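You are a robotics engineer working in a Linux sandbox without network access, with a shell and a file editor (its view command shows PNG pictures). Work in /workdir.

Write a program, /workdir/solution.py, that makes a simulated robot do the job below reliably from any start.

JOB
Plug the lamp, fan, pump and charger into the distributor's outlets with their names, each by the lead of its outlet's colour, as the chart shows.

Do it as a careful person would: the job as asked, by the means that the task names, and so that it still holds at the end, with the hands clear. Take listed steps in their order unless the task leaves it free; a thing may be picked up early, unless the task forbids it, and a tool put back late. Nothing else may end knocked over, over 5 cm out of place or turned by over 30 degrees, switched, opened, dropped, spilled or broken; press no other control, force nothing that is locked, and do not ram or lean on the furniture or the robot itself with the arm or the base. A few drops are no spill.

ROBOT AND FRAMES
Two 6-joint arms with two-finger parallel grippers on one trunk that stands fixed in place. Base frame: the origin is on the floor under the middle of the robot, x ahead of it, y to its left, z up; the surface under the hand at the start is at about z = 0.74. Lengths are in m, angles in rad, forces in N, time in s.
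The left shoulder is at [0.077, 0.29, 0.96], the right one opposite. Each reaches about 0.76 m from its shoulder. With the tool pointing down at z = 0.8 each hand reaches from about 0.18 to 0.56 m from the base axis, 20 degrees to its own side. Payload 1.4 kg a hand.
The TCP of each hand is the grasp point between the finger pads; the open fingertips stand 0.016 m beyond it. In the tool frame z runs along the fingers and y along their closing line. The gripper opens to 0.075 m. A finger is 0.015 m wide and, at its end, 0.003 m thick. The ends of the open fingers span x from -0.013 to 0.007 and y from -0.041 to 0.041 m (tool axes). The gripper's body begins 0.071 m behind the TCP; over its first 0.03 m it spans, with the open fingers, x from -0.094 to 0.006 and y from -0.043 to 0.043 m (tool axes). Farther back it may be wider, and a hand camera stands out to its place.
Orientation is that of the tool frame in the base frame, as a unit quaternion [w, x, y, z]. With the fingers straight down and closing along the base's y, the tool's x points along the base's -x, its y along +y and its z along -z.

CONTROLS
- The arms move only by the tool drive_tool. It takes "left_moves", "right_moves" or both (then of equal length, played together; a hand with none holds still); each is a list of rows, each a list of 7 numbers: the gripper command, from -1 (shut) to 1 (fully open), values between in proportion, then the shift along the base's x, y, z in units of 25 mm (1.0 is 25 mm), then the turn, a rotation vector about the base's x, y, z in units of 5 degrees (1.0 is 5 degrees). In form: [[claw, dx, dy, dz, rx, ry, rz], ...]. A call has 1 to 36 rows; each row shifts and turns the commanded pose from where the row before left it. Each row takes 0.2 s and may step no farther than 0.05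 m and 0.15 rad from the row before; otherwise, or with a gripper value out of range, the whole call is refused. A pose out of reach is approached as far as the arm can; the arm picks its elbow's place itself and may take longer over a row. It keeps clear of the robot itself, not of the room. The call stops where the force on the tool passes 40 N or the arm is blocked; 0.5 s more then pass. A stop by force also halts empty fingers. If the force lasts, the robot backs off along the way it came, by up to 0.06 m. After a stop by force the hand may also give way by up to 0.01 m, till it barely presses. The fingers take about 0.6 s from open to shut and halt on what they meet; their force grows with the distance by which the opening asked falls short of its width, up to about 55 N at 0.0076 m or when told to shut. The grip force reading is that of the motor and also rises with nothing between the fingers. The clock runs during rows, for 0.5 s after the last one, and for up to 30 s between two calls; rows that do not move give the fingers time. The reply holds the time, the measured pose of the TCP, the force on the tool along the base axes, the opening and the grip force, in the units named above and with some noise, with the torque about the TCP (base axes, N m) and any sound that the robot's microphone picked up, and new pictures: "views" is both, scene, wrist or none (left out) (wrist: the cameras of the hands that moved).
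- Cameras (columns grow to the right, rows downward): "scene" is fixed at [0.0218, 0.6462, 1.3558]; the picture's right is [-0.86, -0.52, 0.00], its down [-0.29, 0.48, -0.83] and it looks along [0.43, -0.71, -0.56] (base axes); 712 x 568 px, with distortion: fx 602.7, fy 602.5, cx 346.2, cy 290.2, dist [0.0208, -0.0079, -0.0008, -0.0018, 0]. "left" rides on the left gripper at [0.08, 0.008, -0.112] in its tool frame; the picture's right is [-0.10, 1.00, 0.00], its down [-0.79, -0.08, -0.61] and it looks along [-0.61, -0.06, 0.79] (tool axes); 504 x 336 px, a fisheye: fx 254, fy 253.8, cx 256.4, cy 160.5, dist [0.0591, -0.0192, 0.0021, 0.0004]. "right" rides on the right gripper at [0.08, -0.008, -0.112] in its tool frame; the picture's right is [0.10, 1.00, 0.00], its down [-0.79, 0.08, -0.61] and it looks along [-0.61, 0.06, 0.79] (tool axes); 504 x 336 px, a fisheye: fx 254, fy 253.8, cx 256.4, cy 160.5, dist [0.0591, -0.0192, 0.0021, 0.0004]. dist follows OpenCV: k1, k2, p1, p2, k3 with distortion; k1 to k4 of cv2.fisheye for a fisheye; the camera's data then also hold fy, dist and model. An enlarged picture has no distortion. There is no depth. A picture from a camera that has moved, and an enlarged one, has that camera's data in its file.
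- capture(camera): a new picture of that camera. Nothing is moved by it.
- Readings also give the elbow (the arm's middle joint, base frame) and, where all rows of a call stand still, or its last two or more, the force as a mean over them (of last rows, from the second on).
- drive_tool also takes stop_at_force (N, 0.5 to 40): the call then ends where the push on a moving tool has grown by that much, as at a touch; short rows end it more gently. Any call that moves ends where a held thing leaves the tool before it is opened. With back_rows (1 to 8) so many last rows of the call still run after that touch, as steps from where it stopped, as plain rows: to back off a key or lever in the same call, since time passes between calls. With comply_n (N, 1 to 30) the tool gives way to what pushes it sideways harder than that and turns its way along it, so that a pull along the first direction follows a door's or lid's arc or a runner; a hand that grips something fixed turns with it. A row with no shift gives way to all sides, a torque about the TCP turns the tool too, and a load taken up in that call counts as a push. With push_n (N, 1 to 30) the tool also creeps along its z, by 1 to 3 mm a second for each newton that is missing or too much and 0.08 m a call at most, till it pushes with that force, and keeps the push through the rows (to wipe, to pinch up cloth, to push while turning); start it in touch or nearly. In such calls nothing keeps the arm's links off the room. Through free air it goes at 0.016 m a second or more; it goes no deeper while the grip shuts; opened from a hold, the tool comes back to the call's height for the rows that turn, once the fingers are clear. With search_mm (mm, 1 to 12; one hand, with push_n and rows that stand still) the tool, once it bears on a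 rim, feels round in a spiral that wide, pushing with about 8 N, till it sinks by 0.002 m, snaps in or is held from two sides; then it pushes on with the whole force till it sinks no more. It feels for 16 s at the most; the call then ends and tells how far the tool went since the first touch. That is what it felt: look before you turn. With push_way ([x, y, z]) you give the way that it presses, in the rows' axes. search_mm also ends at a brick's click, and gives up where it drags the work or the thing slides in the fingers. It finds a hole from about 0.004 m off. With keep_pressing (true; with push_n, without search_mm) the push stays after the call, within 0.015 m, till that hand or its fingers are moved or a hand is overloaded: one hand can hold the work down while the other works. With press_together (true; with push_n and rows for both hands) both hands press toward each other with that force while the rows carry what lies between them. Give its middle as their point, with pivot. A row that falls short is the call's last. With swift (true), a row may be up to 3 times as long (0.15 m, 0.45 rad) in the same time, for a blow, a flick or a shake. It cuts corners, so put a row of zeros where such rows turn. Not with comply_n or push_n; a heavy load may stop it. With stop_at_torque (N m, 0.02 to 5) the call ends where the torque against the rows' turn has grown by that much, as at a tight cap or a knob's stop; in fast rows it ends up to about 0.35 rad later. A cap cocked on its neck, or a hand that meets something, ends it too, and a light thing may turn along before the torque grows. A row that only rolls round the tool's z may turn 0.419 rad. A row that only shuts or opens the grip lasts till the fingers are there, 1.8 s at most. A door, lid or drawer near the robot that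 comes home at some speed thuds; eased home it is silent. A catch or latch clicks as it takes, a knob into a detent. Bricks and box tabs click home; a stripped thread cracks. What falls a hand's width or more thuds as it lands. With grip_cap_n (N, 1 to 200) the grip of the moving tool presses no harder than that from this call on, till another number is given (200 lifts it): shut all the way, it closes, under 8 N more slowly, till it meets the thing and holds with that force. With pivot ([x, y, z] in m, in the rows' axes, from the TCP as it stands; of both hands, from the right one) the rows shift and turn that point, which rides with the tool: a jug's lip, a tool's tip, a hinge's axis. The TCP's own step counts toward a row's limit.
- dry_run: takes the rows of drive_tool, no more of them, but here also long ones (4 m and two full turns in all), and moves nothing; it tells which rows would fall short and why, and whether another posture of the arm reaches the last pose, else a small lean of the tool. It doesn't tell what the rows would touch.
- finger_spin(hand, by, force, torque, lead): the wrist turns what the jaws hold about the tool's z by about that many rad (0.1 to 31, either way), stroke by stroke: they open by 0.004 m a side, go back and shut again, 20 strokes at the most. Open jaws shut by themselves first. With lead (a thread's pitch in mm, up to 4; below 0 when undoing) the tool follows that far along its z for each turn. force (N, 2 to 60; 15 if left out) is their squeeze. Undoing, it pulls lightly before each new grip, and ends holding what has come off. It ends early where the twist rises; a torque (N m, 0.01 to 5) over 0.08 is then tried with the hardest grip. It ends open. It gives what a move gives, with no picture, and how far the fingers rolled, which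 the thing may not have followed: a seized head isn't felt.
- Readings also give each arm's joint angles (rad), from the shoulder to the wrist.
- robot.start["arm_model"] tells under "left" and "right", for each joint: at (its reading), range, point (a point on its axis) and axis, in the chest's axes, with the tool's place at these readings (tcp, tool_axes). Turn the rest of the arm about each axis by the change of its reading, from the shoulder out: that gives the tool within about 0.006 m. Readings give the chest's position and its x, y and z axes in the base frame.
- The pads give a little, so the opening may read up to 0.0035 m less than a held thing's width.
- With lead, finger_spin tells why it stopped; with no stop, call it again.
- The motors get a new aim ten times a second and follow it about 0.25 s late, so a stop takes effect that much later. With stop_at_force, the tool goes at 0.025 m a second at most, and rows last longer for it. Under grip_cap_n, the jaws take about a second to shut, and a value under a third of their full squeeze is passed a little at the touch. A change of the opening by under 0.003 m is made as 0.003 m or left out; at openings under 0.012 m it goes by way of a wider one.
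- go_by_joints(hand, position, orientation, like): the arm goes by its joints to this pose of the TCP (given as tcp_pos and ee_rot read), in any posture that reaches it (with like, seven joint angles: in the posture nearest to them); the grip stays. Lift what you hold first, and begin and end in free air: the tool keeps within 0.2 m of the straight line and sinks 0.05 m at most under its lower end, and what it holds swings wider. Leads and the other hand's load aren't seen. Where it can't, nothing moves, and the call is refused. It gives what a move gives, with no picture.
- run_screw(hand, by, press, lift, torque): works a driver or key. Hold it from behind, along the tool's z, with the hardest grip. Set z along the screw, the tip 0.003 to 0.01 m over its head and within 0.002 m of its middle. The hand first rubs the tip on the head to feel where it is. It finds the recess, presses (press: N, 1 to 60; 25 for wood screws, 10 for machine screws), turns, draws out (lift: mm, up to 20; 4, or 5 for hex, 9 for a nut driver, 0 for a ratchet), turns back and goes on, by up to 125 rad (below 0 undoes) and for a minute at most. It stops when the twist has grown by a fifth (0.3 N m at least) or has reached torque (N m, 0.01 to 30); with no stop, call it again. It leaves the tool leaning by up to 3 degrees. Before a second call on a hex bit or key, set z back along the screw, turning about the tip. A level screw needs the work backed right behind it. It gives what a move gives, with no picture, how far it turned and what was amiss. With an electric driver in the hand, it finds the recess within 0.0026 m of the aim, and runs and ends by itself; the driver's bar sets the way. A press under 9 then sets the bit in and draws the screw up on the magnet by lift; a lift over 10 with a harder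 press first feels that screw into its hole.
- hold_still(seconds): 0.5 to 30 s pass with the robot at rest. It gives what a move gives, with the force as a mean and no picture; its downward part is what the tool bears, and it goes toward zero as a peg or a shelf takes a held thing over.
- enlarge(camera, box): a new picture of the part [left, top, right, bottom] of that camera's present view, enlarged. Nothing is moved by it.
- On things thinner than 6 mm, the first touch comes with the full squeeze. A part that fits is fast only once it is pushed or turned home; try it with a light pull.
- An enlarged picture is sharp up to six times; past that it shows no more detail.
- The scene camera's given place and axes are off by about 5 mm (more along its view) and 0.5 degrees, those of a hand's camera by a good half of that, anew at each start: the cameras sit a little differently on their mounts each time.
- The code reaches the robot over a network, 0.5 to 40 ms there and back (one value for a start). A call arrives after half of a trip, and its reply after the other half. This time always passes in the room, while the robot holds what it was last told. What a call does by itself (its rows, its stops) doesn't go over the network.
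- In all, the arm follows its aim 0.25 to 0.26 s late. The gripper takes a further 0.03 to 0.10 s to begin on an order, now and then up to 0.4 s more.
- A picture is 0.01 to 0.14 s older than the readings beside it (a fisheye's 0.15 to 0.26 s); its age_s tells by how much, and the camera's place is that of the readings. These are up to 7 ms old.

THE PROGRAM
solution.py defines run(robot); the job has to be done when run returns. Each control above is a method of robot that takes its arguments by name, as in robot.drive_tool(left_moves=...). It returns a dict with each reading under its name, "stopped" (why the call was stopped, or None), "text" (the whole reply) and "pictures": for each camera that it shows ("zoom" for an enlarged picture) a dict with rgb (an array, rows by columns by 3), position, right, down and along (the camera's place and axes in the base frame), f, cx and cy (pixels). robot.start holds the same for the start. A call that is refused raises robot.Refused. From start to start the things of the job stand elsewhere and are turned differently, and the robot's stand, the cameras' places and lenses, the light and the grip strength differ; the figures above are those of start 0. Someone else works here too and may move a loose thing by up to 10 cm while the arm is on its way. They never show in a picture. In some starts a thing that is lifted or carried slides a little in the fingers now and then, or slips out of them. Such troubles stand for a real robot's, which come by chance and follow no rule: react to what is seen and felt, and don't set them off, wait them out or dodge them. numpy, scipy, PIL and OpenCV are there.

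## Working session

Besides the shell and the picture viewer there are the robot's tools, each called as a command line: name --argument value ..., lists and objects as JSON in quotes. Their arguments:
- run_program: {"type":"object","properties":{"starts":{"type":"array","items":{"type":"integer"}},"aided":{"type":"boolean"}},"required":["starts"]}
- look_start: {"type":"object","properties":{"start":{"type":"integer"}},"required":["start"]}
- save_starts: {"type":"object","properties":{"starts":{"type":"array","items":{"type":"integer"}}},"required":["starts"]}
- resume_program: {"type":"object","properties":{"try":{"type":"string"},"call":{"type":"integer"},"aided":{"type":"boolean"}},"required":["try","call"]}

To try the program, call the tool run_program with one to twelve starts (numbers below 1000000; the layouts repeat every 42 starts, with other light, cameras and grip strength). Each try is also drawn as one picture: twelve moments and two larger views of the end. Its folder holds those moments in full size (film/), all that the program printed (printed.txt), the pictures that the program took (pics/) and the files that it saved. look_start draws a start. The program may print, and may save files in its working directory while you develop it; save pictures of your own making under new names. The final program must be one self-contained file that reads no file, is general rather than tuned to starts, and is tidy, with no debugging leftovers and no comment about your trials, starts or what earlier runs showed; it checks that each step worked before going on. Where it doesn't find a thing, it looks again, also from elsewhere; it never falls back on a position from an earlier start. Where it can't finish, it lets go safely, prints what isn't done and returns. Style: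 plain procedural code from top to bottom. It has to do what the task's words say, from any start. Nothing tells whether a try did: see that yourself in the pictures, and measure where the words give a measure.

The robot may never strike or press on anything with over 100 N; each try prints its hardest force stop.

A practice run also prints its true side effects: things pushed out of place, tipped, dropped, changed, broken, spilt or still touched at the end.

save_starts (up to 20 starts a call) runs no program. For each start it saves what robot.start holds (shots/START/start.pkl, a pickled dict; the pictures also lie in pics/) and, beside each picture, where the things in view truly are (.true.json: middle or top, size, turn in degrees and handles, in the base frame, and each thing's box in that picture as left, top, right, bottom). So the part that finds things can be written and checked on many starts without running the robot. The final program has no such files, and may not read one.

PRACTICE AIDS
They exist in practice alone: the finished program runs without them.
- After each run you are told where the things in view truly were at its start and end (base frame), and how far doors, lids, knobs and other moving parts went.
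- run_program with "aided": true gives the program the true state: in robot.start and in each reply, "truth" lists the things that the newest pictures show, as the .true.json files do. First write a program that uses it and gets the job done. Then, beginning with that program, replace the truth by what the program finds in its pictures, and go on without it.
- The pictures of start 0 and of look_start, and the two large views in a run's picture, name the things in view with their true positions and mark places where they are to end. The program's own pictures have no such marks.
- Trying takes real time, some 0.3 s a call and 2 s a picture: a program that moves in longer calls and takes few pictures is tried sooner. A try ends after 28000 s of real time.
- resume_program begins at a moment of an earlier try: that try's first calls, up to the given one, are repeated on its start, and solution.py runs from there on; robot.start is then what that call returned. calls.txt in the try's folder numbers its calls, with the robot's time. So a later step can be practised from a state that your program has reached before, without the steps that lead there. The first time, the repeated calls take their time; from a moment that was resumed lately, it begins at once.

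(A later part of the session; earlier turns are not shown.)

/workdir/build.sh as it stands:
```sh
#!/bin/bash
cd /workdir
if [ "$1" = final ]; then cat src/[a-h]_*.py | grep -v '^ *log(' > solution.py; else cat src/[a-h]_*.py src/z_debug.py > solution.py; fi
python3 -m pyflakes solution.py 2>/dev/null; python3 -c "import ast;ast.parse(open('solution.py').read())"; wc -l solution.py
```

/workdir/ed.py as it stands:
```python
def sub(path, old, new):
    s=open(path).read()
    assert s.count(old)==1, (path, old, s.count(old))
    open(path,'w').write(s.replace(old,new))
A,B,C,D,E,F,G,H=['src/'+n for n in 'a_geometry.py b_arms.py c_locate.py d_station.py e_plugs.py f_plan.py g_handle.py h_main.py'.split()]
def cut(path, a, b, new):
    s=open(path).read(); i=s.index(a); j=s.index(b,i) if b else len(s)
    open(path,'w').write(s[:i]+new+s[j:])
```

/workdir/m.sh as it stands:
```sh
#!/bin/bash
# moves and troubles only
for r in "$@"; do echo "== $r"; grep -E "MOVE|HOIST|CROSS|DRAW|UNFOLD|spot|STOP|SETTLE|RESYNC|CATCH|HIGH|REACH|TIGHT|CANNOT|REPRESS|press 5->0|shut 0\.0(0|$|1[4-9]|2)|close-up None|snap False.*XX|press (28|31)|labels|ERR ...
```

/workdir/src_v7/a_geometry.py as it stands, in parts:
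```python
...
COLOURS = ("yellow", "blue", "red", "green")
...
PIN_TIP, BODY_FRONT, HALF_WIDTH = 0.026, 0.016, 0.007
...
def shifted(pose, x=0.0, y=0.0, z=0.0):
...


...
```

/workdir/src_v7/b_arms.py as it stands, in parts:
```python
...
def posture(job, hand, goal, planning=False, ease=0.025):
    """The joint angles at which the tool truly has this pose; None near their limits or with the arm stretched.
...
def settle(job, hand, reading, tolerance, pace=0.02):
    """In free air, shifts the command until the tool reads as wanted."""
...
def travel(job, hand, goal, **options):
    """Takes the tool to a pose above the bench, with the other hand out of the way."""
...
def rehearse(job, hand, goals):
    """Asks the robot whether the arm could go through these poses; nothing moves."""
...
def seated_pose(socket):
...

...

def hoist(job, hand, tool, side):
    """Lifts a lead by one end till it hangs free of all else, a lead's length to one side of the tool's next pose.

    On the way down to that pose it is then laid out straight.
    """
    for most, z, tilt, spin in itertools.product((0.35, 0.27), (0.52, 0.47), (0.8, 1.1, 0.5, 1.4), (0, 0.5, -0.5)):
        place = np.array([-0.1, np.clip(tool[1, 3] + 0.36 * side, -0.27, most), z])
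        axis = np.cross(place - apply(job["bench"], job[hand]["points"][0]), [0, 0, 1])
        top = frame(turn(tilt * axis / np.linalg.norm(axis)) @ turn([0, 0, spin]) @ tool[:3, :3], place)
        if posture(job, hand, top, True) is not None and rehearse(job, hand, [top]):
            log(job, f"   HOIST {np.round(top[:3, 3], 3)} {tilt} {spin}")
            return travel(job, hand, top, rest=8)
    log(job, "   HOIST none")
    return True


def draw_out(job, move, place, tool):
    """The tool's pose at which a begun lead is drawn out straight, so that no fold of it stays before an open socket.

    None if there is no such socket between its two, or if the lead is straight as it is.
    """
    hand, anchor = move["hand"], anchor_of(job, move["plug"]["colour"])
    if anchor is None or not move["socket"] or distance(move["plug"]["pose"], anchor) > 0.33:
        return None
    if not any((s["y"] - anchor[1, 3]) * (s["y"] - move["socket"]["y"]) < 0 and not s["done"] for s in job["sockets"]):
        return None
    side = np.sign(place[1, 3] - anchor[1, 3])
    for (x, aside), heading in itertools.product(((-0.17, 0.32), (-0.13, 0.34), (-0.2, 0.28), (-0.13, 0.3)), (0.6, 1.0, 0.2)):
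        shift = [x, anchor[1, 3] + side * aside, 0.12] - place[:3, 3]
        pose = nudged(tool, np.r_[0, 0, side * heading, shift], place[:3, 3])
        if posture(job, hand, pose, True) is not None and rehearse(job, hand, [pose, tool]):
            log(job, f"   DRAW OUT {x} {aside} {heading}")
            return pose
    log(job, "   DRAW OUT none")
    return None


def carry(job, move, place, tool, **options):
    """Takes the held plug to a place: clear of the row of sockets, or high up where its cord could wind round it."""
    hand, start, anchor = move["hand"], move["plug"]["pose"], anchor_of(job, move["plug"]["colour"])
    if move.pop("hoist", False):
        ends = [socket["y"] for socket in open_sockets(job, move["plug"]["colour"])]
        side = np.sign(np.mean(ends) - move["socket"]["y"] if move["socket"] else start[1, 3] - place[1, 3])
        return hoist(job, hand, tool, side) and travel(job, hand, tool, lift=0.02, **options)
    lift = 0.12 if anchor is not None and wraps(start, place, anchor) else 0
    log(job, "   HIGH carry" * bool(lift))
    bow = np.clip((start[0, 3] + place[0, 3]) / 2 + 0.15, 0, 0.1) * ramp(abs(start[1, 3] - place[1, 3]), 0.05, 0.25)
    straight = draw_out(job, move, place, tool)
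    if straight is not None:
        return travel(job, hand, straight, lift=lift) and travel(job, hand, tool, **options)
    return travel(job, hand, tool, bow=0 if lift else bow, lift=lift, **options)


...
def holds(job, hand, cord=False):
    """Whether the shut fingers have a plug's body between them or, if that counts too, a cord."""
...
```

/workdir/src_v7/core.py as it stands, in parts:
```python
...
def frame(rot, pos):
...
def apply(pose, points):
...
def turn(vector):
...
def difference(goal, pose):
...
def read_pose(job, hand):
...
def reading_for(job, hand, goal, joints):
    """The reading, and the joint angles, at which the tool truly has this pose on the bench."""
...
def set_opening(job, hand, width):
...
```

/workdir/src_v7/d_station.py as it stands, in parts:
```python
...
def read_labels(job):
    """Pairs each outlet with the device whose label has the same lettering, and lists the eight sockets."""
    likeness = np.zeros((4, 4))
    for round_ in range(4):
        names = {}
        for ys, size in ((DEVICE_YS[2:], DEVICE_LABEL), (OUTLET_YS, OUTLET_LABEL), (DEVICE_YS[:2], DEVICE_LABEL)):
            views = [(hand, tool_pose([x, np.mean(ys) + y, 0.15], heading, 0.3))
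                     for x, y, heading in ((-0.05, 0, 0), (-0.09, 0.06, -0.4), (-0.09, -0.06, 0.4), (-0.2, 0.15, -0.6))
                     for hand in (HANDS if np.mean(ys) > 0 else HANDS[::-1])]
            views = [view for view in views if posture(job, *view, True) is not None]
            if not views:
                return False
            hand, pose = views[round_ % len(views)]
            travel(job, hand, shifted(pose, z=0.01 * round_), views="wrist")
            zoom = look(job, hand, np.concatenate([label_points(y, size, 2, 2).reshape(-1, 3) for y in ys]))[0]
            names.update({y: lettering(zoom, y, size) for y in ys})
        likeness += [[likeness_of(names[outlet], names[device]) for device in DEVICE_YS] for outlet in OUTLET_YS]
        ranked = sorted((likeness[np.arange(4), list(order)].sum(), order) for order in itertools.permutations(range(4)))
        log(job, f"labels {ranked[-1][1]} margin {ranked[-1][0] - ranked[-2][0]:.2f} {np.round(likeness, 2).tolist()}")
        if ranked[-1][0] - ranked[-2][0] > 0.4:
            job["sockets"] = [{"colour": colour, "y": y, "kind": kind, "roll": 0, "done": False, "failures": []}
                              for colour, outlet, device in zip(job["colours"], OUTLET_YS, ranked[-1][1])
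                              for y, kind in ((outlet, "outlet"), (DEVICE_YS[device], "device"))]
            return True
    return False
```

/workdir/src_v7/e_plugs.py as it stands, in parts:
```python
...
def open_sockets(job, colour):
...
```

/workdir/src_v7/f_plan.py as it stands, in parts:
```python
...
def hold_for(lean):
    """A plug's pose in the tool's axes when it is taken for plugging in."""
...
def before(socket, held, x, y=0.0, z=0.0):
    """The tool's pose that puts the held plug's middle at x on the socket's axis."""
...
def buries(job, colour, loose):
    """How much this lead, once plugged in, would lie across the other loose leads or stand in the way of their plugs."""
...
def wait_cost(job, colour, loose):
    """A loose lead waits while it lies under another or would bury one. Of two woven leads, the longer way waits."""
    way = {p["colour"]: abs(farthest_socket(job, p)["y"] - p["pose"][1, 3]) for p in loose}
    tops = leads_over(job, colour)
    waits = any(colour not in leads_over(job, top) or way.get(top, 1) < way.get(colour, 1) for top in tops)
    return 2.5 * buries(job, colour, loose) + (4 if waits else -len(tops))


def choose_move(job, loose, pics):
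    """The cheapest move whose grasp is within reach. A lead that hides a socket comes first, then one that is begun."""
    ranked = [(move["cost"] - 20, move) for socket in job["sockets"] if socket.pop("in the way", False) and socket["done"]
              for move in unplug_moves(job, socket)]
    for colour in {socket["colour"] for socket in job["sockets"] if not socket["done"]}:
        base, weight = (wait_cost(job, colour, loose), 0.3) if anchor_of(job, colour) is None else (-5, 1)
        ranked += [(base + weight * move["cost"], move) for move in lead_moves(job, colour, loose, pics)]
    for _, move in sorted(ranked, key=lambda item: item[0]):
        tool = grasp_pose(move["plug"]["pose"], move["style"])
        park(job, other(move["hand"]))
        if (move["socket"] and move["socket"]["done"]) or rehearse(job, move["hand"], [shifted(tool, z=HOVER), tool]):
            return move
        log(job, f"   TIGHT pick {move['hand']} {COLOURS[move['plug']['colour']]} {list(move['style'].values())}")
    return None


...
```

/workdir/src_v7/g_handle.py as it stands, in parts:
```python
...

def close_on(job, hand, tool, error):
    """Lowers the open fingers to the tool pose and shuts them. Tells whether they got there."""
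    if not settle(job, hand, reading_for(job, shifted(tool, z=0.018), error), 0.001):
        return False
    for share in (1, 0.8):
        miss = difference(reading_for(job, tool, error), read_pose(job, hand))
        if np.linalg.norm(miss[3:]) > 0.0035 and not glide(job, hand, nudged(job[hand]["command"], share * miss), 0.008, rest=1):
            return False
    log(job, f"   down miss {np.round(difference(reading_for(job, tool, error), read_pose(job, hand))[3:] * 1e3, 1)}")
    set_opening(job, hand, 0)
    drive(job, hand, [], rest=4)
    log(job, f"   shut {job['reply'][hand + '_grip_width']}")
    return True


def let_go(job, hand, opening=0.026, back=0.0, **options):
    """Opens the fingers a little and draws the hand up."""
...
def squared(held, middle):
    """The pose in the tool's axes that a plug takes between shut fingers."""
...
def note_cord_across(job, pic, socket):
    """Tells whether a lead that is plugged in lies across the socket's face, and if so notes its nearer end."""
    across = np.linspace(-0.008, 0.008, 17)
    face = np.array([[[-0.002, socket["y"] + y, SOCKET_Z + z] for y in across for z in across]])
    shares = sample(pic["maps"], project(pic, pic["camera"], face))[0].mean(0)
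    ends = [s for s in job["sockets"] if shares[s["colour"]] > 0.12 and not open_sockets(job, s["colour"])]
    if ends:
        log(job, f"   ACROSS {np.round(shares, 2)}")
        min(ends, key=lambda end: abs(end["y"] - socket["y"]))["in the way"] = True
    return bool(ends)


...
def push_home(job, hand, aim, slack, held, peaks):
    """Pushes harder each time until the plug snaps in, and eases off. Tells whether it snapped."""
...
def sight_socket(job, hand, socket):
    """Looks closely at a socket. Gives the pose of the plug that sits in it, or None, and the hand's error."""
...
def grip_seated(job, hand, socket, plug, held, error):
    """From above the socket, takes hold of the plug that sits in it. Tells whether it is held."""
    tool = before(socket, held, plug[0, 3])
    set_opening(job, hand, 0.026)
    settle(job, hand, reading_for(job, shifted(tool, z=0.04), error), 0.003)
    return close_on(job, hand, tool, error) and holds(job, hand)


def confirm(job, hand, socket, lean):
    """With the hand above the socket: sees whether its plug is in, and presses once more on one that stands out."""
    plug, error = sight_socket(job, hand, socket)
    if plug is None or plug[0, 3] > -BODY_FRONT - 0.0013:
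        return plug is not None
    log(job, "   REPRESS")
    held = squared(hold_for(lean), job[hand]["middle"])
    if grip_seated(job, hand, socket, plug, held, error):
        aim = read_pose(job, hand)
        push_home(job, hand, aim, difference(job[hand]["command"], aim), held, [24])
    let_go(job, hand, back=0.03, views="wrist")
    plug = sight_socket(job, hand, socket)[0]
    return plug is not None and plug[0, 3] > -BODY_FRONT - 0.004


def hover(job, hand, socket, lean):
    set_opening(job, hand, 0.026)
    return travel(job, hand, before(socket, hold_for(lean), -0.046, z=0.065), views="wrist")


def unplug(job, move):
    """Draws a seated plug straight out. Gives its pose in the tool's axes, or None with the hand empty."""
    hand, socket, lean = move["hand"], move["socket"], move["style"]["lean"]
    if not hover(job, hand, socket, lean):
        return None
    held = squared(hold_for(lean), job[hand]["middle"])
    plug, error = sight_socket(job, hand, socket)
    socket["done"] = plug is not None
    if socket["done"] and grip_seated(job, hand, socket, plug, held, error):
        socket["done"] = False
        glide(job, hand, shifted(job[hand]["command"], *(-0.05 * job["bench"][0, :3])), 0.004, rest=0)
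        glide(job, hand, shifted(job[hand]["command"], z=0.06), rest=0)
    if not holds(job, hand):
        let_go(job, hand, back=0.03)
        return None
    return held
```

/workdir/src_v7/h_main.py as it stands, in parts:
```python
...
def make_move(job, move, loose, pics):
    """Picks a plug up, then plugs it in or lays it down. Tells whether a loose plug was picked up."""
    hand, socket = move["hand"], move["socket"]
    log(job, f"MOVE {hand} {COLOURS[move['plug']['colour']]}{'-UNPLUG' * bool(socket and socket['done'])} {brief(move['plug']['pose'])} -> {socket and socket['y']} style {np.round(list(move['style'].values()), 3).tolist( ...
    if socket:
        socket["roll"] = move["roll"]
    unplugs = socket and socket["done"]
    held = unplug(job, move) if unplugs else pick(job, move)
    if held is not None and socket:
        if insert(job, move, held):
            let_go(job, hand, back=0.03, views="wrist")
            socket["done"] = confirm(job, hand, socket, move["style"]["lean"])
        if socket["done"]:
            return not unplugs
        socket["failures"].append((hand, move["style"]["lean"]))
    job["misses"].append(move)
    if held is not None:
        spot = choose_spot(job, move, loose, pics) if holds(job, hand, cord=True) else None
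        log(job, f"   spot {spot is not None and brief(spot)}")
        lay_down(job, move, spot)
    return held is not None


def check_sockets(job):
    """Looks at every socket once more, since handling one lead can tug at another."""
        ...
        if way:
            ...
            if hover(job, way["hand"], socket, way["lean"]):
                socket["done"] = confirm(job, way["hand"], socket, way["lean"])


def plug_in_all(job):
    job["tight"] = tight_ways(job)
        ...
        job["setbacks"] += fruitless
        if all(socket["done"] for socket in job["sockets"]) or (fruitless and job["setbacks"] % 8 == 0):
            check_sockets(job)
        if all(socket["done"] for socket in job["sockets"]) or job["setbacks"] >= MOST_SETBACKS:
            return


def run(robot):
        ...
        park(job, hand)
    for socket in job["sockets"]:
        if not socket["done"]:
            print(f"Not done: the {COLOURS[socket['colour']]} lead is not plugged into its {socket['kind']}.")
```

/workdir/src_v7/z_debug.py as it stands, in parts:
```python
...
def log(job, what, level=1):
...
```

View /workdir/v/a.png

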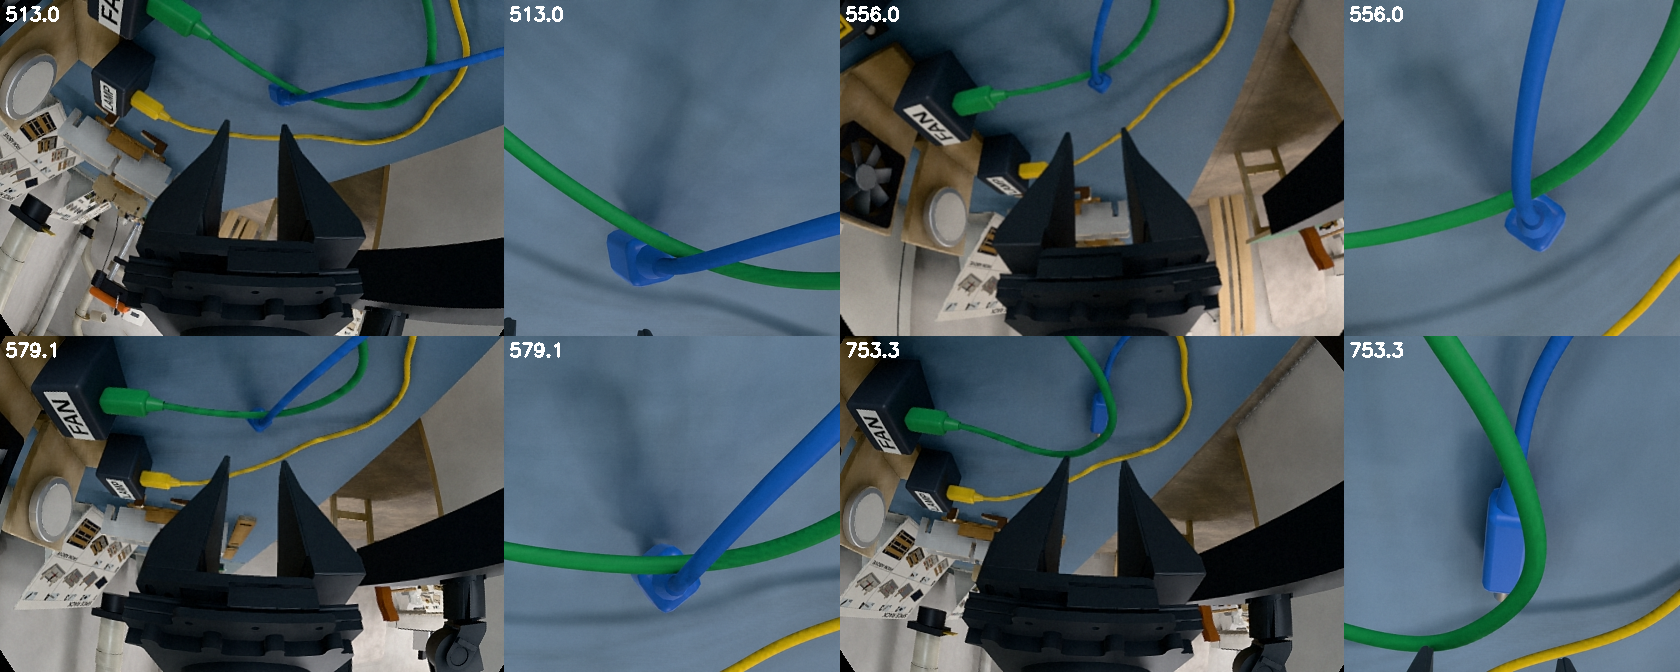

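View /workdir/v/b.png

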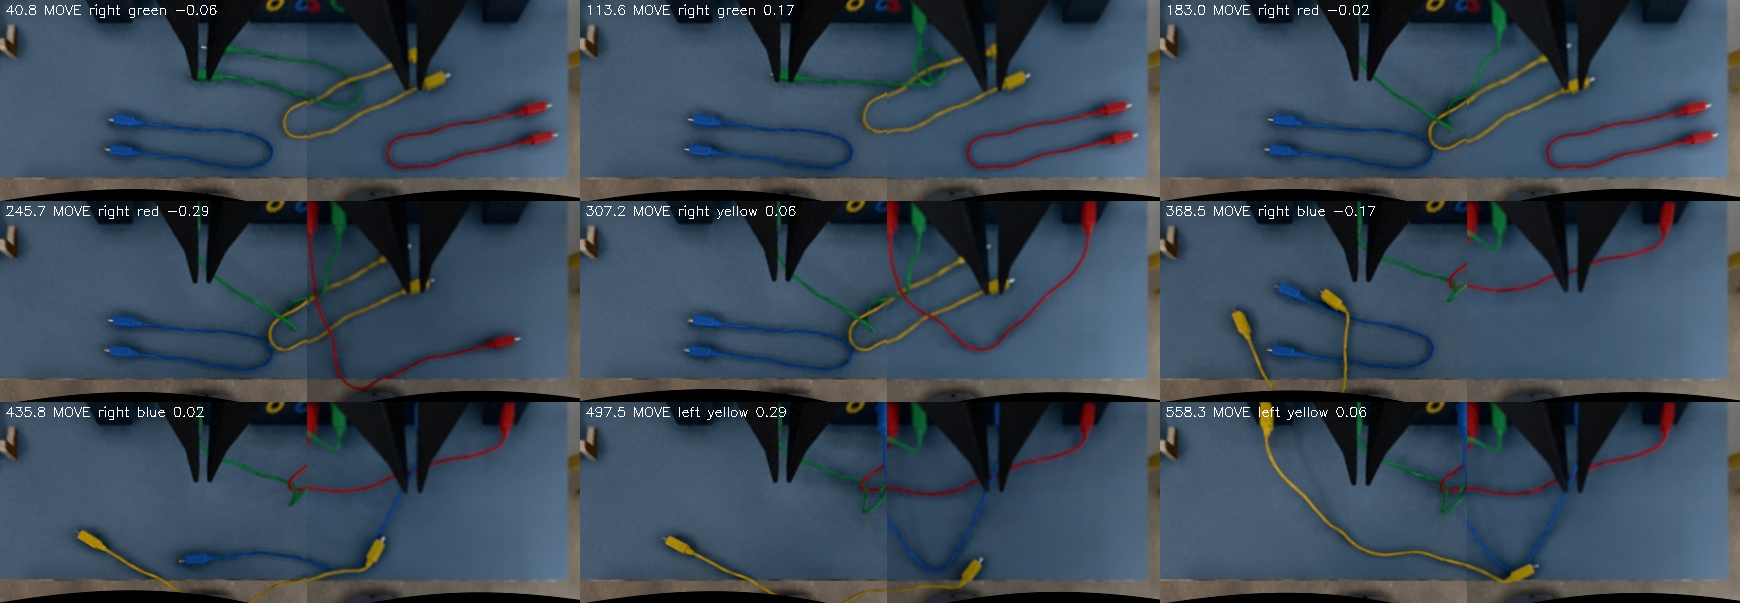

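```bash
cd /workdir && python3 - <<'E'
from ed import *
cut(B,'def hoist(job','def draw_out','''def hoist(job, hand, tool, y):
    """Lifts the held end of a lead above this place along the bench, so high that the lead hangs free of all else."""
    for most, z, tilt, spin in itertools.product((0.35, 0.27), (0.52, 0.47), (0.8, 1.1, 0.5, 1.4), (0, 0.5, -0.5)):
        place = np.array([-0.1, np.clip(y, -0.27, most), z])
        axis = np.cross(place - apply(job["bench"], job[hand]["points"][0]), [0, 0, 1])
        top = frame(turn(tilt * axis / np.linalg.norm(axis)) @ turn([0, 0, spin]) @ tool[:3, :3], place)
        if posture(job, hand, top, True) is not None and rehearse(job, hand, [top]):
            log(job, f"   HOIST {np.round(top[:3, 3], 3)} {tilt} {spin}")
            return travel(job, hand, top, rest=8)
    log(job, "   HOIST none")
    return True


''')
sub(B,'''    """Takes the held plug to a place: clear of the row of sockets, or high up where its cord could wind round it."""
''','''    """Takes the held plug to a place: clear of the row of sockets, or high up where its cord could wind round it.

    A lead to be hoisted goes straight up, then to a lead's length from the place, and is laid out on the way down.
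    """
''')
sub(B,'''        return hoist(job, hand, tool, side) and travel(job, hand, tool, lift=0.02, **options)
''','''        stops = [start[1, 3], place[1, 3] + 0.36 * side]
        return (all(hoist(job, hand, tool, y) for y in stops[abs(stops[1] - stops[0]) < 0.1:])
                and travel(job, hand, tool, lift=0.02, **options))
''')
sub(B,'stops[abs(stops[1] - stops[0]) < 0.1:]','stops[int(abs(stops[1] - stops[0]) < 0.1):]')
sub(F,'''    """A loose lead waits while it lies under another or would bury one. Of two woven leads, the longer way waits."""
''','''    """A loose lead waits while it lies under another or would bury one. Of two woven leads, the longer way waits.

    So does one that belongs wholly on the left, where the free ends of hoisted leads come down.
    """
''')
sub(F,'''    return 2.5 * buries(job, colour, loose) + (4 if waits else -len(tops))''','''    leftmost = all(socket["y"] > 0 for socket in open_sockets(job, colour))
    return 2.5 * (buries(job, colour, loose) + leftmost) + (4 if waits else -len(tops))''')
sub(F,'A lead that hides a socket comes first, then one that is begun.','A plug to be done again comes first, then a lead that is begun.')
sub(F,'socket.pop("in the way", False)','socket["redo"]')
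sub(G,'["in the way"] = True','["redo"] = True')
sub(G,'and if so notes its nearer end.','and if so marks its nearer end to be done again.')
sub(D,'"done": False, "failures": []}','"done": False, "redo": False, "failures": []}')
sub(G,'''def close_on(job, hand, tool, error):
    """Lowers the open fingers to the tool pose and shuts them. Tells whether they got there."""
    if not settle(job, hand, reading_for(job, shifted(tool, z=0.018), error), 0.001):''','''def close_on(job, hand, tool, error, up=(0, 0, 1)):
    """Lowers the open fingers to the tool pose and shuts them. Tells whether they got there."""
    if not settle(job, hand, reading_for(job, shifted(tool, *(0.018 * np.array(up))), error), 0.001):''')
sub(G,'''    tool = before(socket, held, plug[0, 3])
    set_opening(job, hand, 0.026)
    settle(job, hand, reading_for(job, shifted(tool, z=0.04), error), 0.003)
    return close_on(job, hand, tool, error) and holds(job, hand)''','''    tool, up = before(socket, held, plug[0, 3]), seated_pose(socket)[:3, 2]
    set_opening(job, hand, 0.026)
    settle(job, hand, reading_for(job, shifted(tool, *(0.04 * up)), error), 0.003)
    return close_on(job, hand, tool, error, up) and holds(job, hand)''')
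cut(G,'def confirm','def hover','''def confirm(job, hand, socket, lean):
    """With the hand above the socket: notes whether its plug is in, and presses once more on one that stands out."""
    plug, error = sight_socket(job, hand, socket)
    if plug is not None and plug[0, 3] < -BODY_FRONT - 0.0009:
        log(job, "   REPRESS")
        held = squared(hold_for(lean), job[hand]["middle"])
        if grip_seated(job, hand, socket, plug, held, error):
            aim = read_pose(job, hand)
            push_home(job, hand, aim, difference(job[hand]["command"], aim), held, [24])
        let_go(job, hand, back=0.03, views="wrist")
        plug = sight_socket(job, hand, socket)[0]
    socket.update(done=plug is not None, redo=plug is not None and plug[0, 3] < -BODY_FRONT - 0.0023)


''')
sub(G,'''    socket["done"] = plug is not None
    if socket["done"] and grip_seated(job, hand, socket, plug, held, error):''','''    socket.update(done=plug is not None, redo=False)
    if socket["done"] and grip_seated(job, hand, socket, plug, held, error):''')
sub(H,'''            socket["done"] = confirm(job, hand, socket, move["style"]["lean"])''','''            confirm(job, hand, socket, move["style"]["lean"])''')
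sub(H,'''                socket["done"] = confirm(job, way["hand"], socket, way["lean"])''','''                confirm(job, way["hand"], socket, way["lean"])''')
sub(H,'''def plug_in_all(job):''','''def unfinished(job):
    return [socket for socket in job["sockets"] if socket["redo"] or not socket["done"]]


def plug_in_all(job):''')
sub(H,'''        if all(socket["done"] for socket in job["sockets"]) or (fruitless and''','''        if not unfinished(job) or (fruitless and''')
sub(H,'''        if all(socket["done"] for socket in job["sockets"]) or job["setbacks"]''','''        if not unfinished(job) or job["setbacks"]''')
sub(H,'''    for socket in job["sockets"]:
        if not socket["done"]:
            print(f"Not done: the {COLOURS[socket['colour']]} lead is not plugged into its {socket['kind']}.")''','''    for socket in unfinished(job):
        print(f"Not done: the {COLOURS[socket['colour']]} lead is not fully plugged into its {socket['kind']}.")''')
sub(F,'''for socket in job["sockets"] if socket["redo"] and socket["done"]
              for move in''','''for socket in job["sockets"] if socket["redo"] for move in''')
E
./build.sh; cat > q.sh <<'E'
#!/bin/bash
# one line a run
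cd /workdir
./m.sh $(ls runs | grep "^$1") | grep -v "labels\|TIGHT \[\]\|DRAW OUT -\|press 28.*True\|row 10 .*blocked\|HOIST \[.*0.52\|RESYNC" | awk '/^==/{printf "\n%s:",$2; next} / -> /{printf " %s%s>%s",substr($2,1,1),substr($3,1,1)($3~/UNPLUG/?"U":""),gensub(/.*-> ([^ ]*).*/,"\\1",1); next} {s=substr($0,2,44); gsub(/CROSS /,"X",s); sub(/ depth.*/,"",s); printf " [%s]",s}' | cut -c1-${2:-700}; echo; cat runs/$1*/printed.txt
E
chmod +x q.sh; grep -n "lost_colours\|\"redo\"" src/[a-h]_*.py | cut -c1-170
```

```text
1737 solution.py
src/d_station.py:107:            job["sockets"] = [{"colour": colour, "y": y, "kind": kind, "roll": 0, "done": False, "redo": False, "failures": []}
src/e_plugs.py:221:def lost_colours(job, loose):
src/e_plugs.py:279:        if not lost_colours(job, loose):
src/f_plan.py:183:             and colour in lost_colours(job, loose) for move in unplug_moves(job, socket)]
src/f_plan.py:218:    ranked = [(move["cost"] - 20, move) for socket in job["sockets"] if socket["redo"] for move in unplug_moves(job, socket)]
src/g_handle.py:121:        min(ends, key=lambda end: abs(end["y"] - socket["y"]))["redo"] = True
src/h_main.py:37:    return [socket for socket in job["sockets"] if socket["redo"] or not socket["done"]]
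```

```bash
cd /workdir && python3 - <<'E'
from ed import *
sub(G,'''    socket.update(done=plug is not None, redo=False)
''','''    socket["done"] = plug is not None
''')
sub(G,'''move["style"]["lean"]
    if not hover(job, hand, socket, lean):''','''move["style"]["lean"]
    socket["redo"] = False
    if not hover(job, hand, socket, lean):''')
E
./build.sh
```

```text
1738 solution.py
```

run_program --starts '[65,67,69,70,71,72,73,74,76,77,78,79]' --aided true

```text
start 65: the program ran to its end; ended at 655 s after 380 calls; force stops 0; side effects: none; picture: runs/028_start65/film.png
truly, at the start (base frame, m): yellow lead middle [0.424, -0.074, 0.743]; yellow plug middle [0.41, -0.207, 0.747], turned -176.0 degrees; yellow plug middle [0.455, -0.204, 0.747], turned -176.0 degrees; green lead middle [0.45, 0.181, 0.743]; green plug middle [0.409, 0.307, 0.747], turned 8.0 degrees; green plug middle [0.454, 0.313, 0.747], turned 8.0 degrees; blue lead middle [0.294, 0.1, 0.743]; blue plug middle [0.278, 0.232, 0.747], turned -3.0 degrees; blue plug middle [0.323, 0.23, 0.747], turned -3.0 degrees; red lead middle [0.277, -0.183, 0.743]; red plug middle [0.305, -0.313, 0.747], turned -158.0 degrees; red plug middle [0.347, -0.296, 0.747], turned -158.0 degrees
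truly, at the end (base frame, m): yellow lead middle [0.351, 0.181, 0.759]; yellow plug middle [0.469, 0.07, 0.776], turned -90.0 degrees; yellow plug middle [0.469, 0.3, 0.776], turned -90.0 degrees; green lead middle [0.434, 0.047, 0.759]; green plug middle [0.469, -0.05, 0.776], turned -90.0 degrees; green plug middle [0.469, 0.18, 0.776], turned -90.0 degrees; blue lead middle [0.347, -0.062, 0.759]; blue plug middle [0.469, 0.03, 0.776], turned -90.0 degrees; blue plug middle [0.469, -0.16, 0.776], turned -90.0 degrees; red lead middle [0.37, -0.154, 0.758]; red plug middle [0.469, -0.28, 0.776], turned -90.0 degrees; red plug middle [0.469, -0.01, 0.776], turned -90.0 degrees; step ladder middle [0.337, -0.714, 0.957], turned -90.0 degrees; walnut wedge middle [0.457, 0.455, 0.751], turned 0.0 degrees; oak guard rail middle [0.345, 0.62, 0.744], turned -90.0 degrees; white shelf strip middle [0.5, 0.53, 0.776], turned 0.0 degrees

start 67: the program ran to its end; ended at 651 s after 398 calls; force stops 0; side effects: none; picture: runs/028_start67/film.png
truly, at the start (base frame, m): yellow lead middle [0.443, -0.138, 0.744]; yellow plug middle [0.417, -0.262, 0.747], turned 173.0 degrees; yellow plug middle [0.462, -0.268, 0.747], turned 173.0 degrees; green lead middle [0.418, 0.035, 0.743]; green plug middle [0.4, 0.166, 0.747], turned -2.0 degrees; green plug middle [0.445, 0.165, 0.747], turned -2.0 degrees; blue lead middle [0.399, 0.266, 0.743]; blue plug middle [0.379, 0.374, 0.747], turned 31.0 degrees; blue plug middle [0.417, 0.397, 0.747], turned 31.0 degrees; red lead middle [0.386, -0.177, 0.743]; red plug middle [0.298, -0.277, 0.747], turned 148.0 degrees; red plug middle [0.336, -0.3, 0.747], turned 148.0 degrees; walnut wedge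 middle [0.457, 0.455, 0.751], turned 0.0 degrees
truly, at the end (base frame, m): yellow lead middle [0.352, 0.175, 0.757]; yellow plug middle [0.469, 0.07, 0.776], turned -90.0 degrees; yellow plug middle [0.469, 0.3, 0.776], turned -90.0 degrees; green lead middle [0.378, 0.054, 0.76]; green plug middle [0.469, 0.18, 0.776], turned -90.0 degrees; green plug middle [0.469, -0.05, 0.776], turned -90.0 degrees; blue lead middle [0.353, -0.043, 0.754]; blue plug middle [0.469, 0.03, 0.776], turned -89.0 degrees; blue plug middle [0.469, -0.16, 0.776], turned -91.0 degrees; red lead middle [0.387, -0.146, 0.767]; red plug middle [0.468, -0.28, 0.776], turned -90.0 degrees; red plug middle [0.469, -0.01, 0.776], turned -91.0 degrees; step ladder middle [0.337, -0.714, 0.957], turned -90.0 degrees; walnut wedge middle [0.457, 0.455, 0.751], turned 0.0 degrees; oak guard rail middle [0.345, 0.62, 0.744], turned -90.0 degrees; white shelf strip middle [0.5, 0.53, 0.776], turned 0.0 degrees

start 69: the program ran to its end; ended at 631 s after 386 calls; force stops 0; side effects: none; picture: runs/028_start69/film.png
truly, at the start (base frame, m): yellow lead middle [0.481, -0.091, 0.744]; yellow plug middle [0.45, -0.22, 0.747], turned -177.0 degrees; yellow plug middle [0.499, -0.224, 0.747], turned 176.0 degrees; green lead middle [0.391, 0.029, 0.743]; green plug middle [0.428, 0.156, 0.747], turned -26.0 degrees; green plug middle [0.468, 0.137, 0.747], turned -26.0 degrees; blue lead middle [0.366, 0.216, 0.743]; blue plug middle [0.362, 0.349, 0.747], turned -8.0 degrees; blue plug middle [0.406, 0.343, 0.747], turned -8.0 degrees; red lead middle [0.445, -0.201, 0.743]; red plug middle [0.372, -0.308, 0.747], turned 162.0 degrees; red plug middle [0.412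, -0.332, 0.747], turned 153.0 degrees
truly, at the end (base frame, m): yellow lead middle [0.402, 0.178, 0.765]; yellow plug middle [0.519, 0.07, 0.776], turned -90.0 degrees; yellow plug middle [0.519, 0.3, 0.776], turned 74.0 degrees; green lead middle [0.404, 0.067, 0.753]; green plug middle [0.519, 0.18, 0.776], turned -89.0 degrees; green plug middle [0.519, -0.05, 0.776], turned -90.0 degrees; blue lead middle [0.404, -0.061, 0.761]; blue plug middle [0.519, 0.03, 0.776], turned -90.0 degrees; blue plug middle [0.519, -0.16, 0.776], turned -90.0 degrees; red lead middle [0.438, -0.152, 0.768]; red plug middle [0.519, -0.28, 0.776], turned -91.0 degrees; red plug middle [0.519, -0.01, 0.776], turned -90.0 degrees; step ladder middle [0.387, -0.714, 0.957], turned -90.0 degrees; oak guard rail middle [0.395, 0.62, 0.744], turned -90.0 degrees; walnut wedge middle [0.507, 0.455, 0.751], turned 0.0 degrees; white shelf strip middle [0.55, 0.53, 0.776], turned 0.0 degrees

start 70: the program ran to its end; ended at 630 s after 274 calls; force stops 0; side effects: none; picture: runs/028_start70/film.png
truly, at the start (base frame, m): yellow lead middle [0.411, -0.193, 0.743]; yellow plug middle [0.38, -0.323, 0.747], turned 176.0 degrees; yellow plug middle [0.425, -0.325, 0.747], turned 176.0 degrees; green lead middle [0.396, 0.193, 0.744]; green plug middle [0.409, 0.323, 0.747], turned -14.0 degrees; green plug middle [0.452, 0.315, 0.747], turned -17.0 degrees; blue lead middle [0.342, 0.214, 0.744]; blue plug middle [0.322, 0.346, 0.747], turned 0.0 degrees; blue plug middle [0.367, 0.344, 0.747], turned -4.0 degrees; red lead middle [0.326, -0.152, 0.743]; red plug middle [0.303, -0.283, 0.747], turned 180.0 degrees; red plug middle [0.348, -0.283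, 0.747], turned 180.0 degrees
truly, at the end (base frame, m): yellow lead middle [0.411, -0.193, 0.743]; yellow plug middle [0.38, -0.323, 0.747], turned 176.0 degrees; yellow plug middle [0.425, -0.325, 0.747], turned 176.0 degrees; green lead middle [0.394, 0.043, 0.758]; green plug middle [0.469, 0.18, 0.776], turned 30.0 degrees; green plug middle [0.469, -0.051, 0.776], turned -88.0 degrees; blue lead middle [0.396, -0.099, 0.753]; blue plug middle [0.418, -0.115, 0.749], turned -27.0 degrees; blue plug middle [0.366, -0.136, 0.751], turned 29.0 degrees; red lead middle [0.326, -0.152, 0.743]; red plug middle [0.303, -0.283, 0.747], turned 180.0 degrees; red plug middle [0.348, -0.283, 0.747], turned 180.0 degrees; step ladder middle [0.337, -0.714, 0.957], turned -90.0 degrees; walnut wedge middle [0.457, 0.455, 0.751], turned 0.0 degrees; oak guard rail middle [0.345, 0.62, 0.744], turned -90.0 degrees; white shelf strip middle [0.5, 0.53, 0.776], turned 0.0 degrees
Not done: the yellow lead is not fully plugged into its outlet.
Not done: the yellow lead is not fully plugged into its device.
Not done: the blue lead is not fully plugged into its outlet.
Not done: the blue lead is not fully plugged into its device.
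Not done: the red lead is not fully plugged into its outlet.
Not done: the red lead is not fully plugged into its device.

start 71: the program ran to its end; ended at 626 s after 390 calls; force stops 0; side effects: none; picture: runs/028_start71/film.png
truly, at the start (base frame, m): yellow lead middle [0.345, -0.222, 0.743]; yellow plug middle [0.408, -0.339, 0.747], turned -142.0 degrees; yellow plug middle [0.443, -0.311, 0.747], turned -142.0 degrees; green lead middle [0.429, 0.18, 0.743]; green plug middle [0.387, 0.306, 0.747], turned 9.0 degrees; green plug middle [0.431, 0.312, 0.747], turned 9.0 degrees; blue lead middle [0.349, 0.025, 0.743]; blue plug middle [0.313, 0.153, 0.747], turned 6.0 degrees; blue plug middle [0.358, 0.157, 0.747], turned 6.0 degrees; red lead middle [0.251, -0.09, 0.741]; red plug middle [0.288, -0.218, 0.747], turned -154.0 degrees; red plug middle [0.328, -0.197, 0.747], turned -154.0 degrees; walnut wedge middle [0.457, 0.455, 0.751], turned 0.0 degrees
truly, at the end (base frame, m): yellow lead middle [0.351, 0.182, 0.759]; yellow plug middle [0.469, 0.07, 0.776], turned -90.0 degrees; yellow plug middle [0.469, 0.3, 0.776], turned -90.0 degrees; green lead middle [0.413, 0.063, 0.765]; green plug middle [0.469, 0.18, 0.777], turned 90.0 degrees; green plug middle [0.469, -0.05, 0.776], turned -90.0 degrees; blue lead middle [0.355, -0.067, 0.756]; blue plug middle [0.469, 0.03, 0.775], turned -90.0 degrees; blue plug middle [0.468, -0.16, 0.776], turned -91.0 degrees; red lead middle [0.359, -0.14, 0.761]; red plug middle [0.468, -0.28, 0.777], turned -91.0 degrees; red plug middle [0.469, -0.01, 0.776], turned -91.0 degrees; step ladder middle [0.337, -0.714, 0.957], turned -90.0 degrees; walnut wedge middle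 [0.457, 0.455, 0.751], turned 0.0 degrees; oak guard rail middle [0.345, 0.62, 0.744], turned -90.0 degrees; white shelf strip middle [0.5, 0.53, 0.776], turned 0.0 degrees

start 72: the program ran to its end; ended at 713 s after 417 calls; force stops 0; side effects: none; picture: runs/028_start72/film.png
truly, at the start (base frame, m): yellow lead middle [0.456, -0.159, 0.743]; yellow plug middle [0.405, -0.266, 0.747], turned 142.0 degrees; yellow plug middle [0.441, -0.293, 0.747], turned 142.0 degrees; green lead middle [0.419, 0.123, 0.743]; green plug middle [0.378, 0.25, 0.747], turned 8.0 degrees; green plug middle [0.422, 0.256, 0.747], turned 8.0 degrees; blue lead middle [0.335, 0.225, 0.743]; blue plug middle [0.349, 0.356, 0.747], turned -12.0 degrees; blue plug middle [0.393, 0.346, 0.747], turned -12.0 degrees; red lead middle [0.263, -0.117, 0.742]; red plug middle [0.289, -0.248, 0.747], turned -159.0 degrees; red plug middle [0.331, -0.232, 0.747], turned -159.0 degrees
truly, at the end (base frame, m): yellow lead middle [0.355, 0.143, 0.756]; yellow plug middle [0.469, 0.25, 0.776], turned 90.0 degrees; yellow plug middle [0.469, 0.02, 0.776], turned -90.0 degrees; green lead middle [0.402, 0.011, 0.766]; green plug middle [0.469, 0.13, 0.776], turned -47.0 degrees; green plug middle [0.469, -0.1, 0.776], turned -91.0 degrees; blue lead middle [0.347, -0.111, 0.756]; blue plug middle [0.469, -0.02, 0.776], turned -90.0 degrees; blue plug middle [0.469, -0.21, 0.776], turned -91.0 degrees; red lead middle [0.358, -0.193, 0.758]; red plug middle [0.469, -0.33, 0.776], turned -91.0 degrees; red plug middle [0.469, -0.06, 0.776], turned -90.0 degrees; oak guard rail middle [0.345, 0.57, 0.744], turned -90.0 degrees; walnut wedge middle [0.457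, 0.405, 0.751], turned 0.0 degrees; step ladder middle [0.337, -0.764, 0.957], turned -90.0 degrees; white shelf strip middle [0.5, 0.48, 0.776], turned 0.0 degrees

start 73: the program ran to its end; ended at 642 s after 409 calls; force stops 0; side effects: none; picture: runs/028_start73/film.png
truly, at the start (base frame, m): yellow lead middle [0.411, -0.189, 0.743]; yellow plug middle [0.379, -0.318, 0.747], turned 176.0 degrees; yellow plug middle [0.423, -0.321, 0.747], turned 176.0 degrees; green lead middle [0.413, 0.161, 0.743]; green plug middle [0.385, 0.291, 0.747], turned 2.0 degrees; green plug middle [0.43, 0.293, 0.747], turned 2.0 degrees; blue lead middle [0.362, 0.282, 0.743]; blue plug middle [0.366, 0.397, 0.747], turned 14.0 degrees; blue plug middle [0.409, 0.408, 0.747], turned 14.0 degrees; red lead middle [0.288, -0.103, 0.743]; red plug middle [0.31, -0.234, 0.747], turned -161.0 degrees; red plug middle [0.352, -0.219, 0.747], turned -161.0 degrees; walnut wedge middle [0.457, 0.455, 0.751], turned 0.0 degrees
truly, at the end (base frame, m): yellow lead middle [0.351, 0.182, 0.76]; yellow plug middle [0.469, 0.07, 0.776], turned -90.0 degrees; yellow plug middle [0.469, 0.3, 0.776], turned -90.0 degrees; green lead middle [0.401, 0.068, 0.758]; green plug middle [0.469, 0.18, 0.777], turned -90.0 degrees; green plug middle [0.469, -0.05, 0.776], turned -90.0 degrees; blue lead middle [0.355, -0.047, 0.754]; blue plug middle [0.469, 0.03, 0.776], turned -89.0 degrees; blue plug middle [0.469, -0.16, 0.776], turned -90.0 degrees; red lead middle [0.359, -0.144, 0.756]; red plug middle [0.468, -0.28, 0.776], turned -90.0 degrees; red plug middle [0.469, -0.01, 0.776], turned -90.0 degrees; step ladder middle [0.337, -0.714, 0.957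], turned -90.0 degrees; walnut wedge middle [0.457, 0.455, 0.751], turned 0.0 degrees; oak guard rail middle [0.345, 0.62, 0.744], turned -90.0 degrees; white shelf strip middle [0.5, 0.53, 0.776], turned 0.0 degrees

start 74: the program ran to its end; ended at 652 s after 398 calls; force stops 0; side effects: none; picture: runs/028_start74/film.png
truly, at the start (base frame, m): yellow lead middle [0.391, -0.112, 0.743]; yellow plug middle [0.372, -0.244, 0.747], turned -178.0 degrees; yellow plug middle [0.417, -0.243, 0.747], turned -178.0 degrees; green lead middle [0.427, 0.111, 0.743]; green plug middle [0.395, 0.24, 0.747], turned 4.0 degrees; green plug middle [0.44, 0.243, 0.747], turned 4.0 degrees; blue lead middle [0.328, 0.018, 0.743]; blue plug middle [0.286, 0.144, 0.747], turned 8.0 degrees; blue plug middle [0.331, 0.151, 0.747], turned 8.0 degrees; red lead middle [0.334, -0.25, 0.743]; red plug middle [0.311, -0.381, 0.747], turned -180.0 degrees; red plug middle [0.356, -0.381, 0.747], turned -180.0 degrees; walnut wedge middle [0.457, 0.405, 0.751], turned 0.0 degrees
truly, at the end (base frame, m): yellow lead middle [0.351, 0.132, 0.757]; yellow plug middle [0.469, 0.02, 0.776], turned -90.0 degrees; yellow plug middle [0.469, 0.25, 0.776], turned -90.0 degrees; green lead middle [0.393, -0.016, 0.762]; green plug middle [0.469, 0.13, 0.776], turned 90.0 degrees; green plug middle [0.469, -0.1, 0.776], turned -90.0 degrees; blue lead middle [0.388, -0.097, 0.775]; blue plug middle [0.468, -0.019, 0.776], turned -92.0 degrees; blue plug middle [0.468, -0.21, 0.777], turned -90.0 degrees; red lead middle [0.359, -0.196, 0.756]; red plug middle [0.469, -0.33, 0.776], turned -90.0 degrees; red plug middle [0.469, -0.06, 0.776], turned -89.0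 degrees; oak guard rail middle [0.345, 0.57, 0.744], turned -90.0 degrees; walnut wedge middle [0.457, 0.405, 0.751], turned 0.0 degrees; step ladder middle [0.337, -0.764, 0.957], turned -90.0 degrees; white shelf strip middle [0.5, 0.48, 0.776], turned 0.0 degrees

start 76: the program ran to its end; ended at 643 s after 412 calls; force stops 0; side effects: none; picture: runs/028_start76/film.png
truly, at the start (base frame, m): yellow lead middle [0.373, -0.081, 0.744]; yellow plug middle [0.393, -0.213, 0.747], turned -165.0 degrees; yellow plug middle [0.435, -0.199, 0.747], turned -161.0 degrees; green lead middle [0.447, 0.228, 0.743]; green plug middle [0.404, 0.353, 0.747], turned 9.0 degrees; green plug middle [0.448, 0.36, 0.747], turned 9.0 degrees; blue lead middle [0.379, 0.103, 0.743]; blue plug middle [0.297, 0.207, 0.747], turned 28.0 degrees; blue plug middle [0.337, 0.229, 0.747], turned 28.0 degrees; red lead middle [0.377, -0.177, 0.743]; red plug middle [0.401, -0.308, 0.747], turned -159.0 degrees; red plug middle [0.443, -0.292, 0.747], turned -159.0 degrees; walnut wedge middle [0.457, 0.455, 0.751], turned 0.0 degrees
truly, at the end (base frame, m): yellow lead middle [0.351, 0.182, 0.756]; yellow plug middle [0.469, 0.07, 0.776], turned -90.0 degrees; yellow plug middle [0.469, 0.3, 0.776], turned -89.0 degrees; green lead middle [0.425, 0.057, 0.762]; green plug middle [0.469, 0.18, 0.776], turned 90.0 degrees; green plug middle [0.469, -0.05, 0.776], turned -90.0 degrees; blue lead middle [0.427, -0.068, 0.772]; blue plug middle [0.469, 0.03, 0.776], turned -171.0 degrees; blue plug middle [0.469, -0.16, 0.776], turned -90.0 degrees; red lead middle [0.412, -0.125, 0.763]; red plug middle [0.468, -0.28, 0.777], turned -91.0 degrees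; red plug middle [0.469, -0.01, 0.776], turned -90.0 degrees; step ladder middle [0.337, -0.714, 0.957], turned -90.0 degrees; walnut wedge middle [0.457, 0.455, 0.751], turned 0.0 degrees; oak guard rail middle [0.345, 0.62, 0.744], turned -90.0 degrees; white shelf strip middle [0.5, 0.53, 0.776], turned 0.0 degrees

start 77: the program ran to its end; ended at 796 s after 453 calls; force stops 0; side effects: none; picture: runs/028_start77/film.png
truly, at the start (base frame, m): yellow lead middle [0.453, -0.13, 0.743]; yellow plug middle [0.402, -0.24, 0.747], turned 147.0 degrees; yellow plug middle [0.44, -0.265, 0.747], turned 147.0 degrees; green lead middle [0.392, 0.167, 0.743]; green plug middle [0.396, 0.3, 0.747], turned -11.0 degrees; green plug middle [0.44, 0.291, 0.747], turned -12.0 degrees; blue lead middle [0.276, 0.14, 0.743]; blue plug middle [0.302, 0.27, 0.747], turned -21.0 degrees; blue plug middle [0.344, 0.254, 0.747], turned -21.0 degrees; red lead middle [0.362, -0.245, 0.743]; red plug middle [0.381, -0.371, 0.747], turned -173.0 degrees; red plug middle [0.426, -0.365, 0.747], turned -173.0 degrees; walnut wedge middle [0.457, 0.405, 0.751], turned 0.0 degrees; walnut wedge middle [0.547, 0.405, 0.751], turned 0.0 degrees
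truly, at the end (base frame, m): yellow lead middle [0.353, 0.122, 0.757]; yellow plug middle [0.469, 0.02, 0.776], turned -90.0 degrees; yellow plug middle [0.468, 0.25, 0.777], turned -90.0 degrees; green lead middle [0.388, 0.018, 0.77]; green plug middle [0.468, 0.13, 0.777], turned 90.0 degrees; green plug middle [0.469, -0.1, 0.776], turned -90.0 degrees; blue lead middle [0.346, -0.111, 0.758]; blue plug middle [0.469, -0.02, 0.776], turned -90.0 degrees; blue plug middle [0.468, -0.21, 0.777], turned -91.0 degrees; red lead middle [0.359, -0.198, 0.758]; red plug middle [0.468, -0.33, 0.776], turned -91.0 degrees; red plug middle [0.469, -0.06, 0.776], turned -90.0 degrees; oak guard rail middle [0.345, 0.57, 0.744], turned -90.0 degrees; walnut wedge middle [0.457, 0.405, 0.751], turned 0.0 degrees; step ladder middle [0.337, -0.764, 0.957], turned -90.0 degrees; white shelf strip middle [0.5, 0.48, 0.776], turned 0.0 degrees

start 78: the program ran to its end; ended at 657 s after 407 calls; force stops 0; side effects: none; picture: runs/028_start78/film.png
truly, at the start (base frame, m): yellow lead middle [0.446, -0.019, 0.743]; yellow plug middle [0.388, -0.13, 0.747], turned 149.0 degrees; yellow plug middle [0.427, -0.153, 0.747], turned 149.0 degrees; green lead middle [0.378, 0.079, 0.743]; green plug middle [0.402, 0.21, 0.747], turned -21.0 degrees; green plug middle [0.444, 0.193, 0.747], turned -21.0 degrees; blue lead middle [0.304, 0.08, 0.743]; blue plug middle [0.305, 0.212, 0.747], turned -9.0 degrees; blue plug middle [0.349, 0.205, 0.747], turned -9.0 degrees; red lead middle [0.301, -0.171, 0.743]; red plug middle [0.278, -0.303, 0.747], turned 180.0 degrees; red plug middle [0.323, -0.303, 0.747], turned 180.0 degrees; walnut wedge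 middle [0.457, 0.455, 0.751], turned 0.0 degrees
truly, at the end (base frame, m): yellow lead middle [0.352, 0.174, 0.757]; yellow plug middle [0.469, 0.07, 0.776], turned -90.0 degrees; yellow plug middle [0.469, 0.3, 0.776], turned -90.0 degrees; green lead middle [0.361, 0.066, 0.759]; green plug middle [0.469, 0.18, 0.776], turned -90.0 degrees; green plug middle [0.469, -0.05, 0.776], turned -91.0 degrees; blue lead middle [0.364, -0.054, 0.763]; blue plug middle [0.469, 0.03, 0.776], turned -90.0 degrees; blue plug middle [0.469, -0.16, 0.777], turned -90.0 degrees; red lead middle [0.36, -0.145, 0.754]; red plug middle [0.469, -0.28, 0.776], turned -91.0 degrees; red plug middle [0.469, -0.01, 0.776], turned -90.0 degrees; step ladder middle [0.337, -0.714, 0.957], turned -90.0 degrees; walnut wedge middle [0.457, 0.455, 0.751], turned 0.0 degrees; oak guard rail middle [0.345, 0.62, 0.744], turned -90.0 degrees; white shelf strip middle [0.5, 0.53, 0.776], turned 0.0 degrees

start 79: the program ran to its end; ended at 872 s after 513 calls; force stops 0; side effects: none; picture: runs/028_start79/film.png
truly, at the start (base frame, m): yellow lead middle [0.44, -0.135, 0.744]; yellow plug middle [0.392, -0.252, 0.747], turned 158.0 degrees; yellow plug middle [0.434, -0.269, 0.747], turned 157.0 degrees; green lead middle [0.436, 0.134, 0.744]; green plug middle [0.416, 0.267, 0.747], turned -4.0 degrees; green plug middle [0.462, 0.263, 0.747], turned 0.0 degrees; blue lead middle [0.316, 0.096, 0.743]; blue plug middle [0.279, 0.224, 0.747], turned 6.0 degrees; blue plug middle [0.324, 0.228, 0.747], turned 6.0 degrees; red lead middle [0.439, -0.012, 0.744]; red plug middle [0.411, -0.144, 0.747], turned -178.0 degrees; red plug middle [0.456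, -0.143, 0.747], turned 173.0 degrees; walnut wedge middle [0.457, 0.455, 0.751], turned 0.0 degrees
truly, at the end (base frame, m): yellow lead middle [0.351, 0.177, 0.756]; yellow plug middle [0.469, 0.07, 0.776], turned -91.0 degrees; yellow plug middle [0.469, 0.3, 0.776], turned -90.0 degrees; green lead middle [0.392, 0.048, 0.76]; green plug middle [0.468, -0.05, 0.776], turned -90.0 degrees; green plug middle [0.469, 0.179, 0.776], turned -87.0 degrees; blue lead middle [0.346, -0.066, 0.759]; blue plug middle [0.469, 0.03, 0.776], turned -90.0 degrees; blue plug middle [0.469, -0.16, 0.776], turned -90.0 degrees; red lead middle [0.388, -0.107, 0.762]; red plug middle [0.468, -0.279, 0.776], turned -93.0 degrees; red plug middle [0.469, -0.01, 0.776], turned -90.0 degrees; step ladder middle [0.337, -0.714, 0.957], turned -90.0 degrees; walnut wedge middle [0.457, 0.455, 0.751], turned 0.0 degrees; oak guard rail middle [0.345, 0.62, 0.744], turned -90.0 degrees; white shelf strip middle [0.5, 0.53, 0.776], turned 0.0 degrees
```

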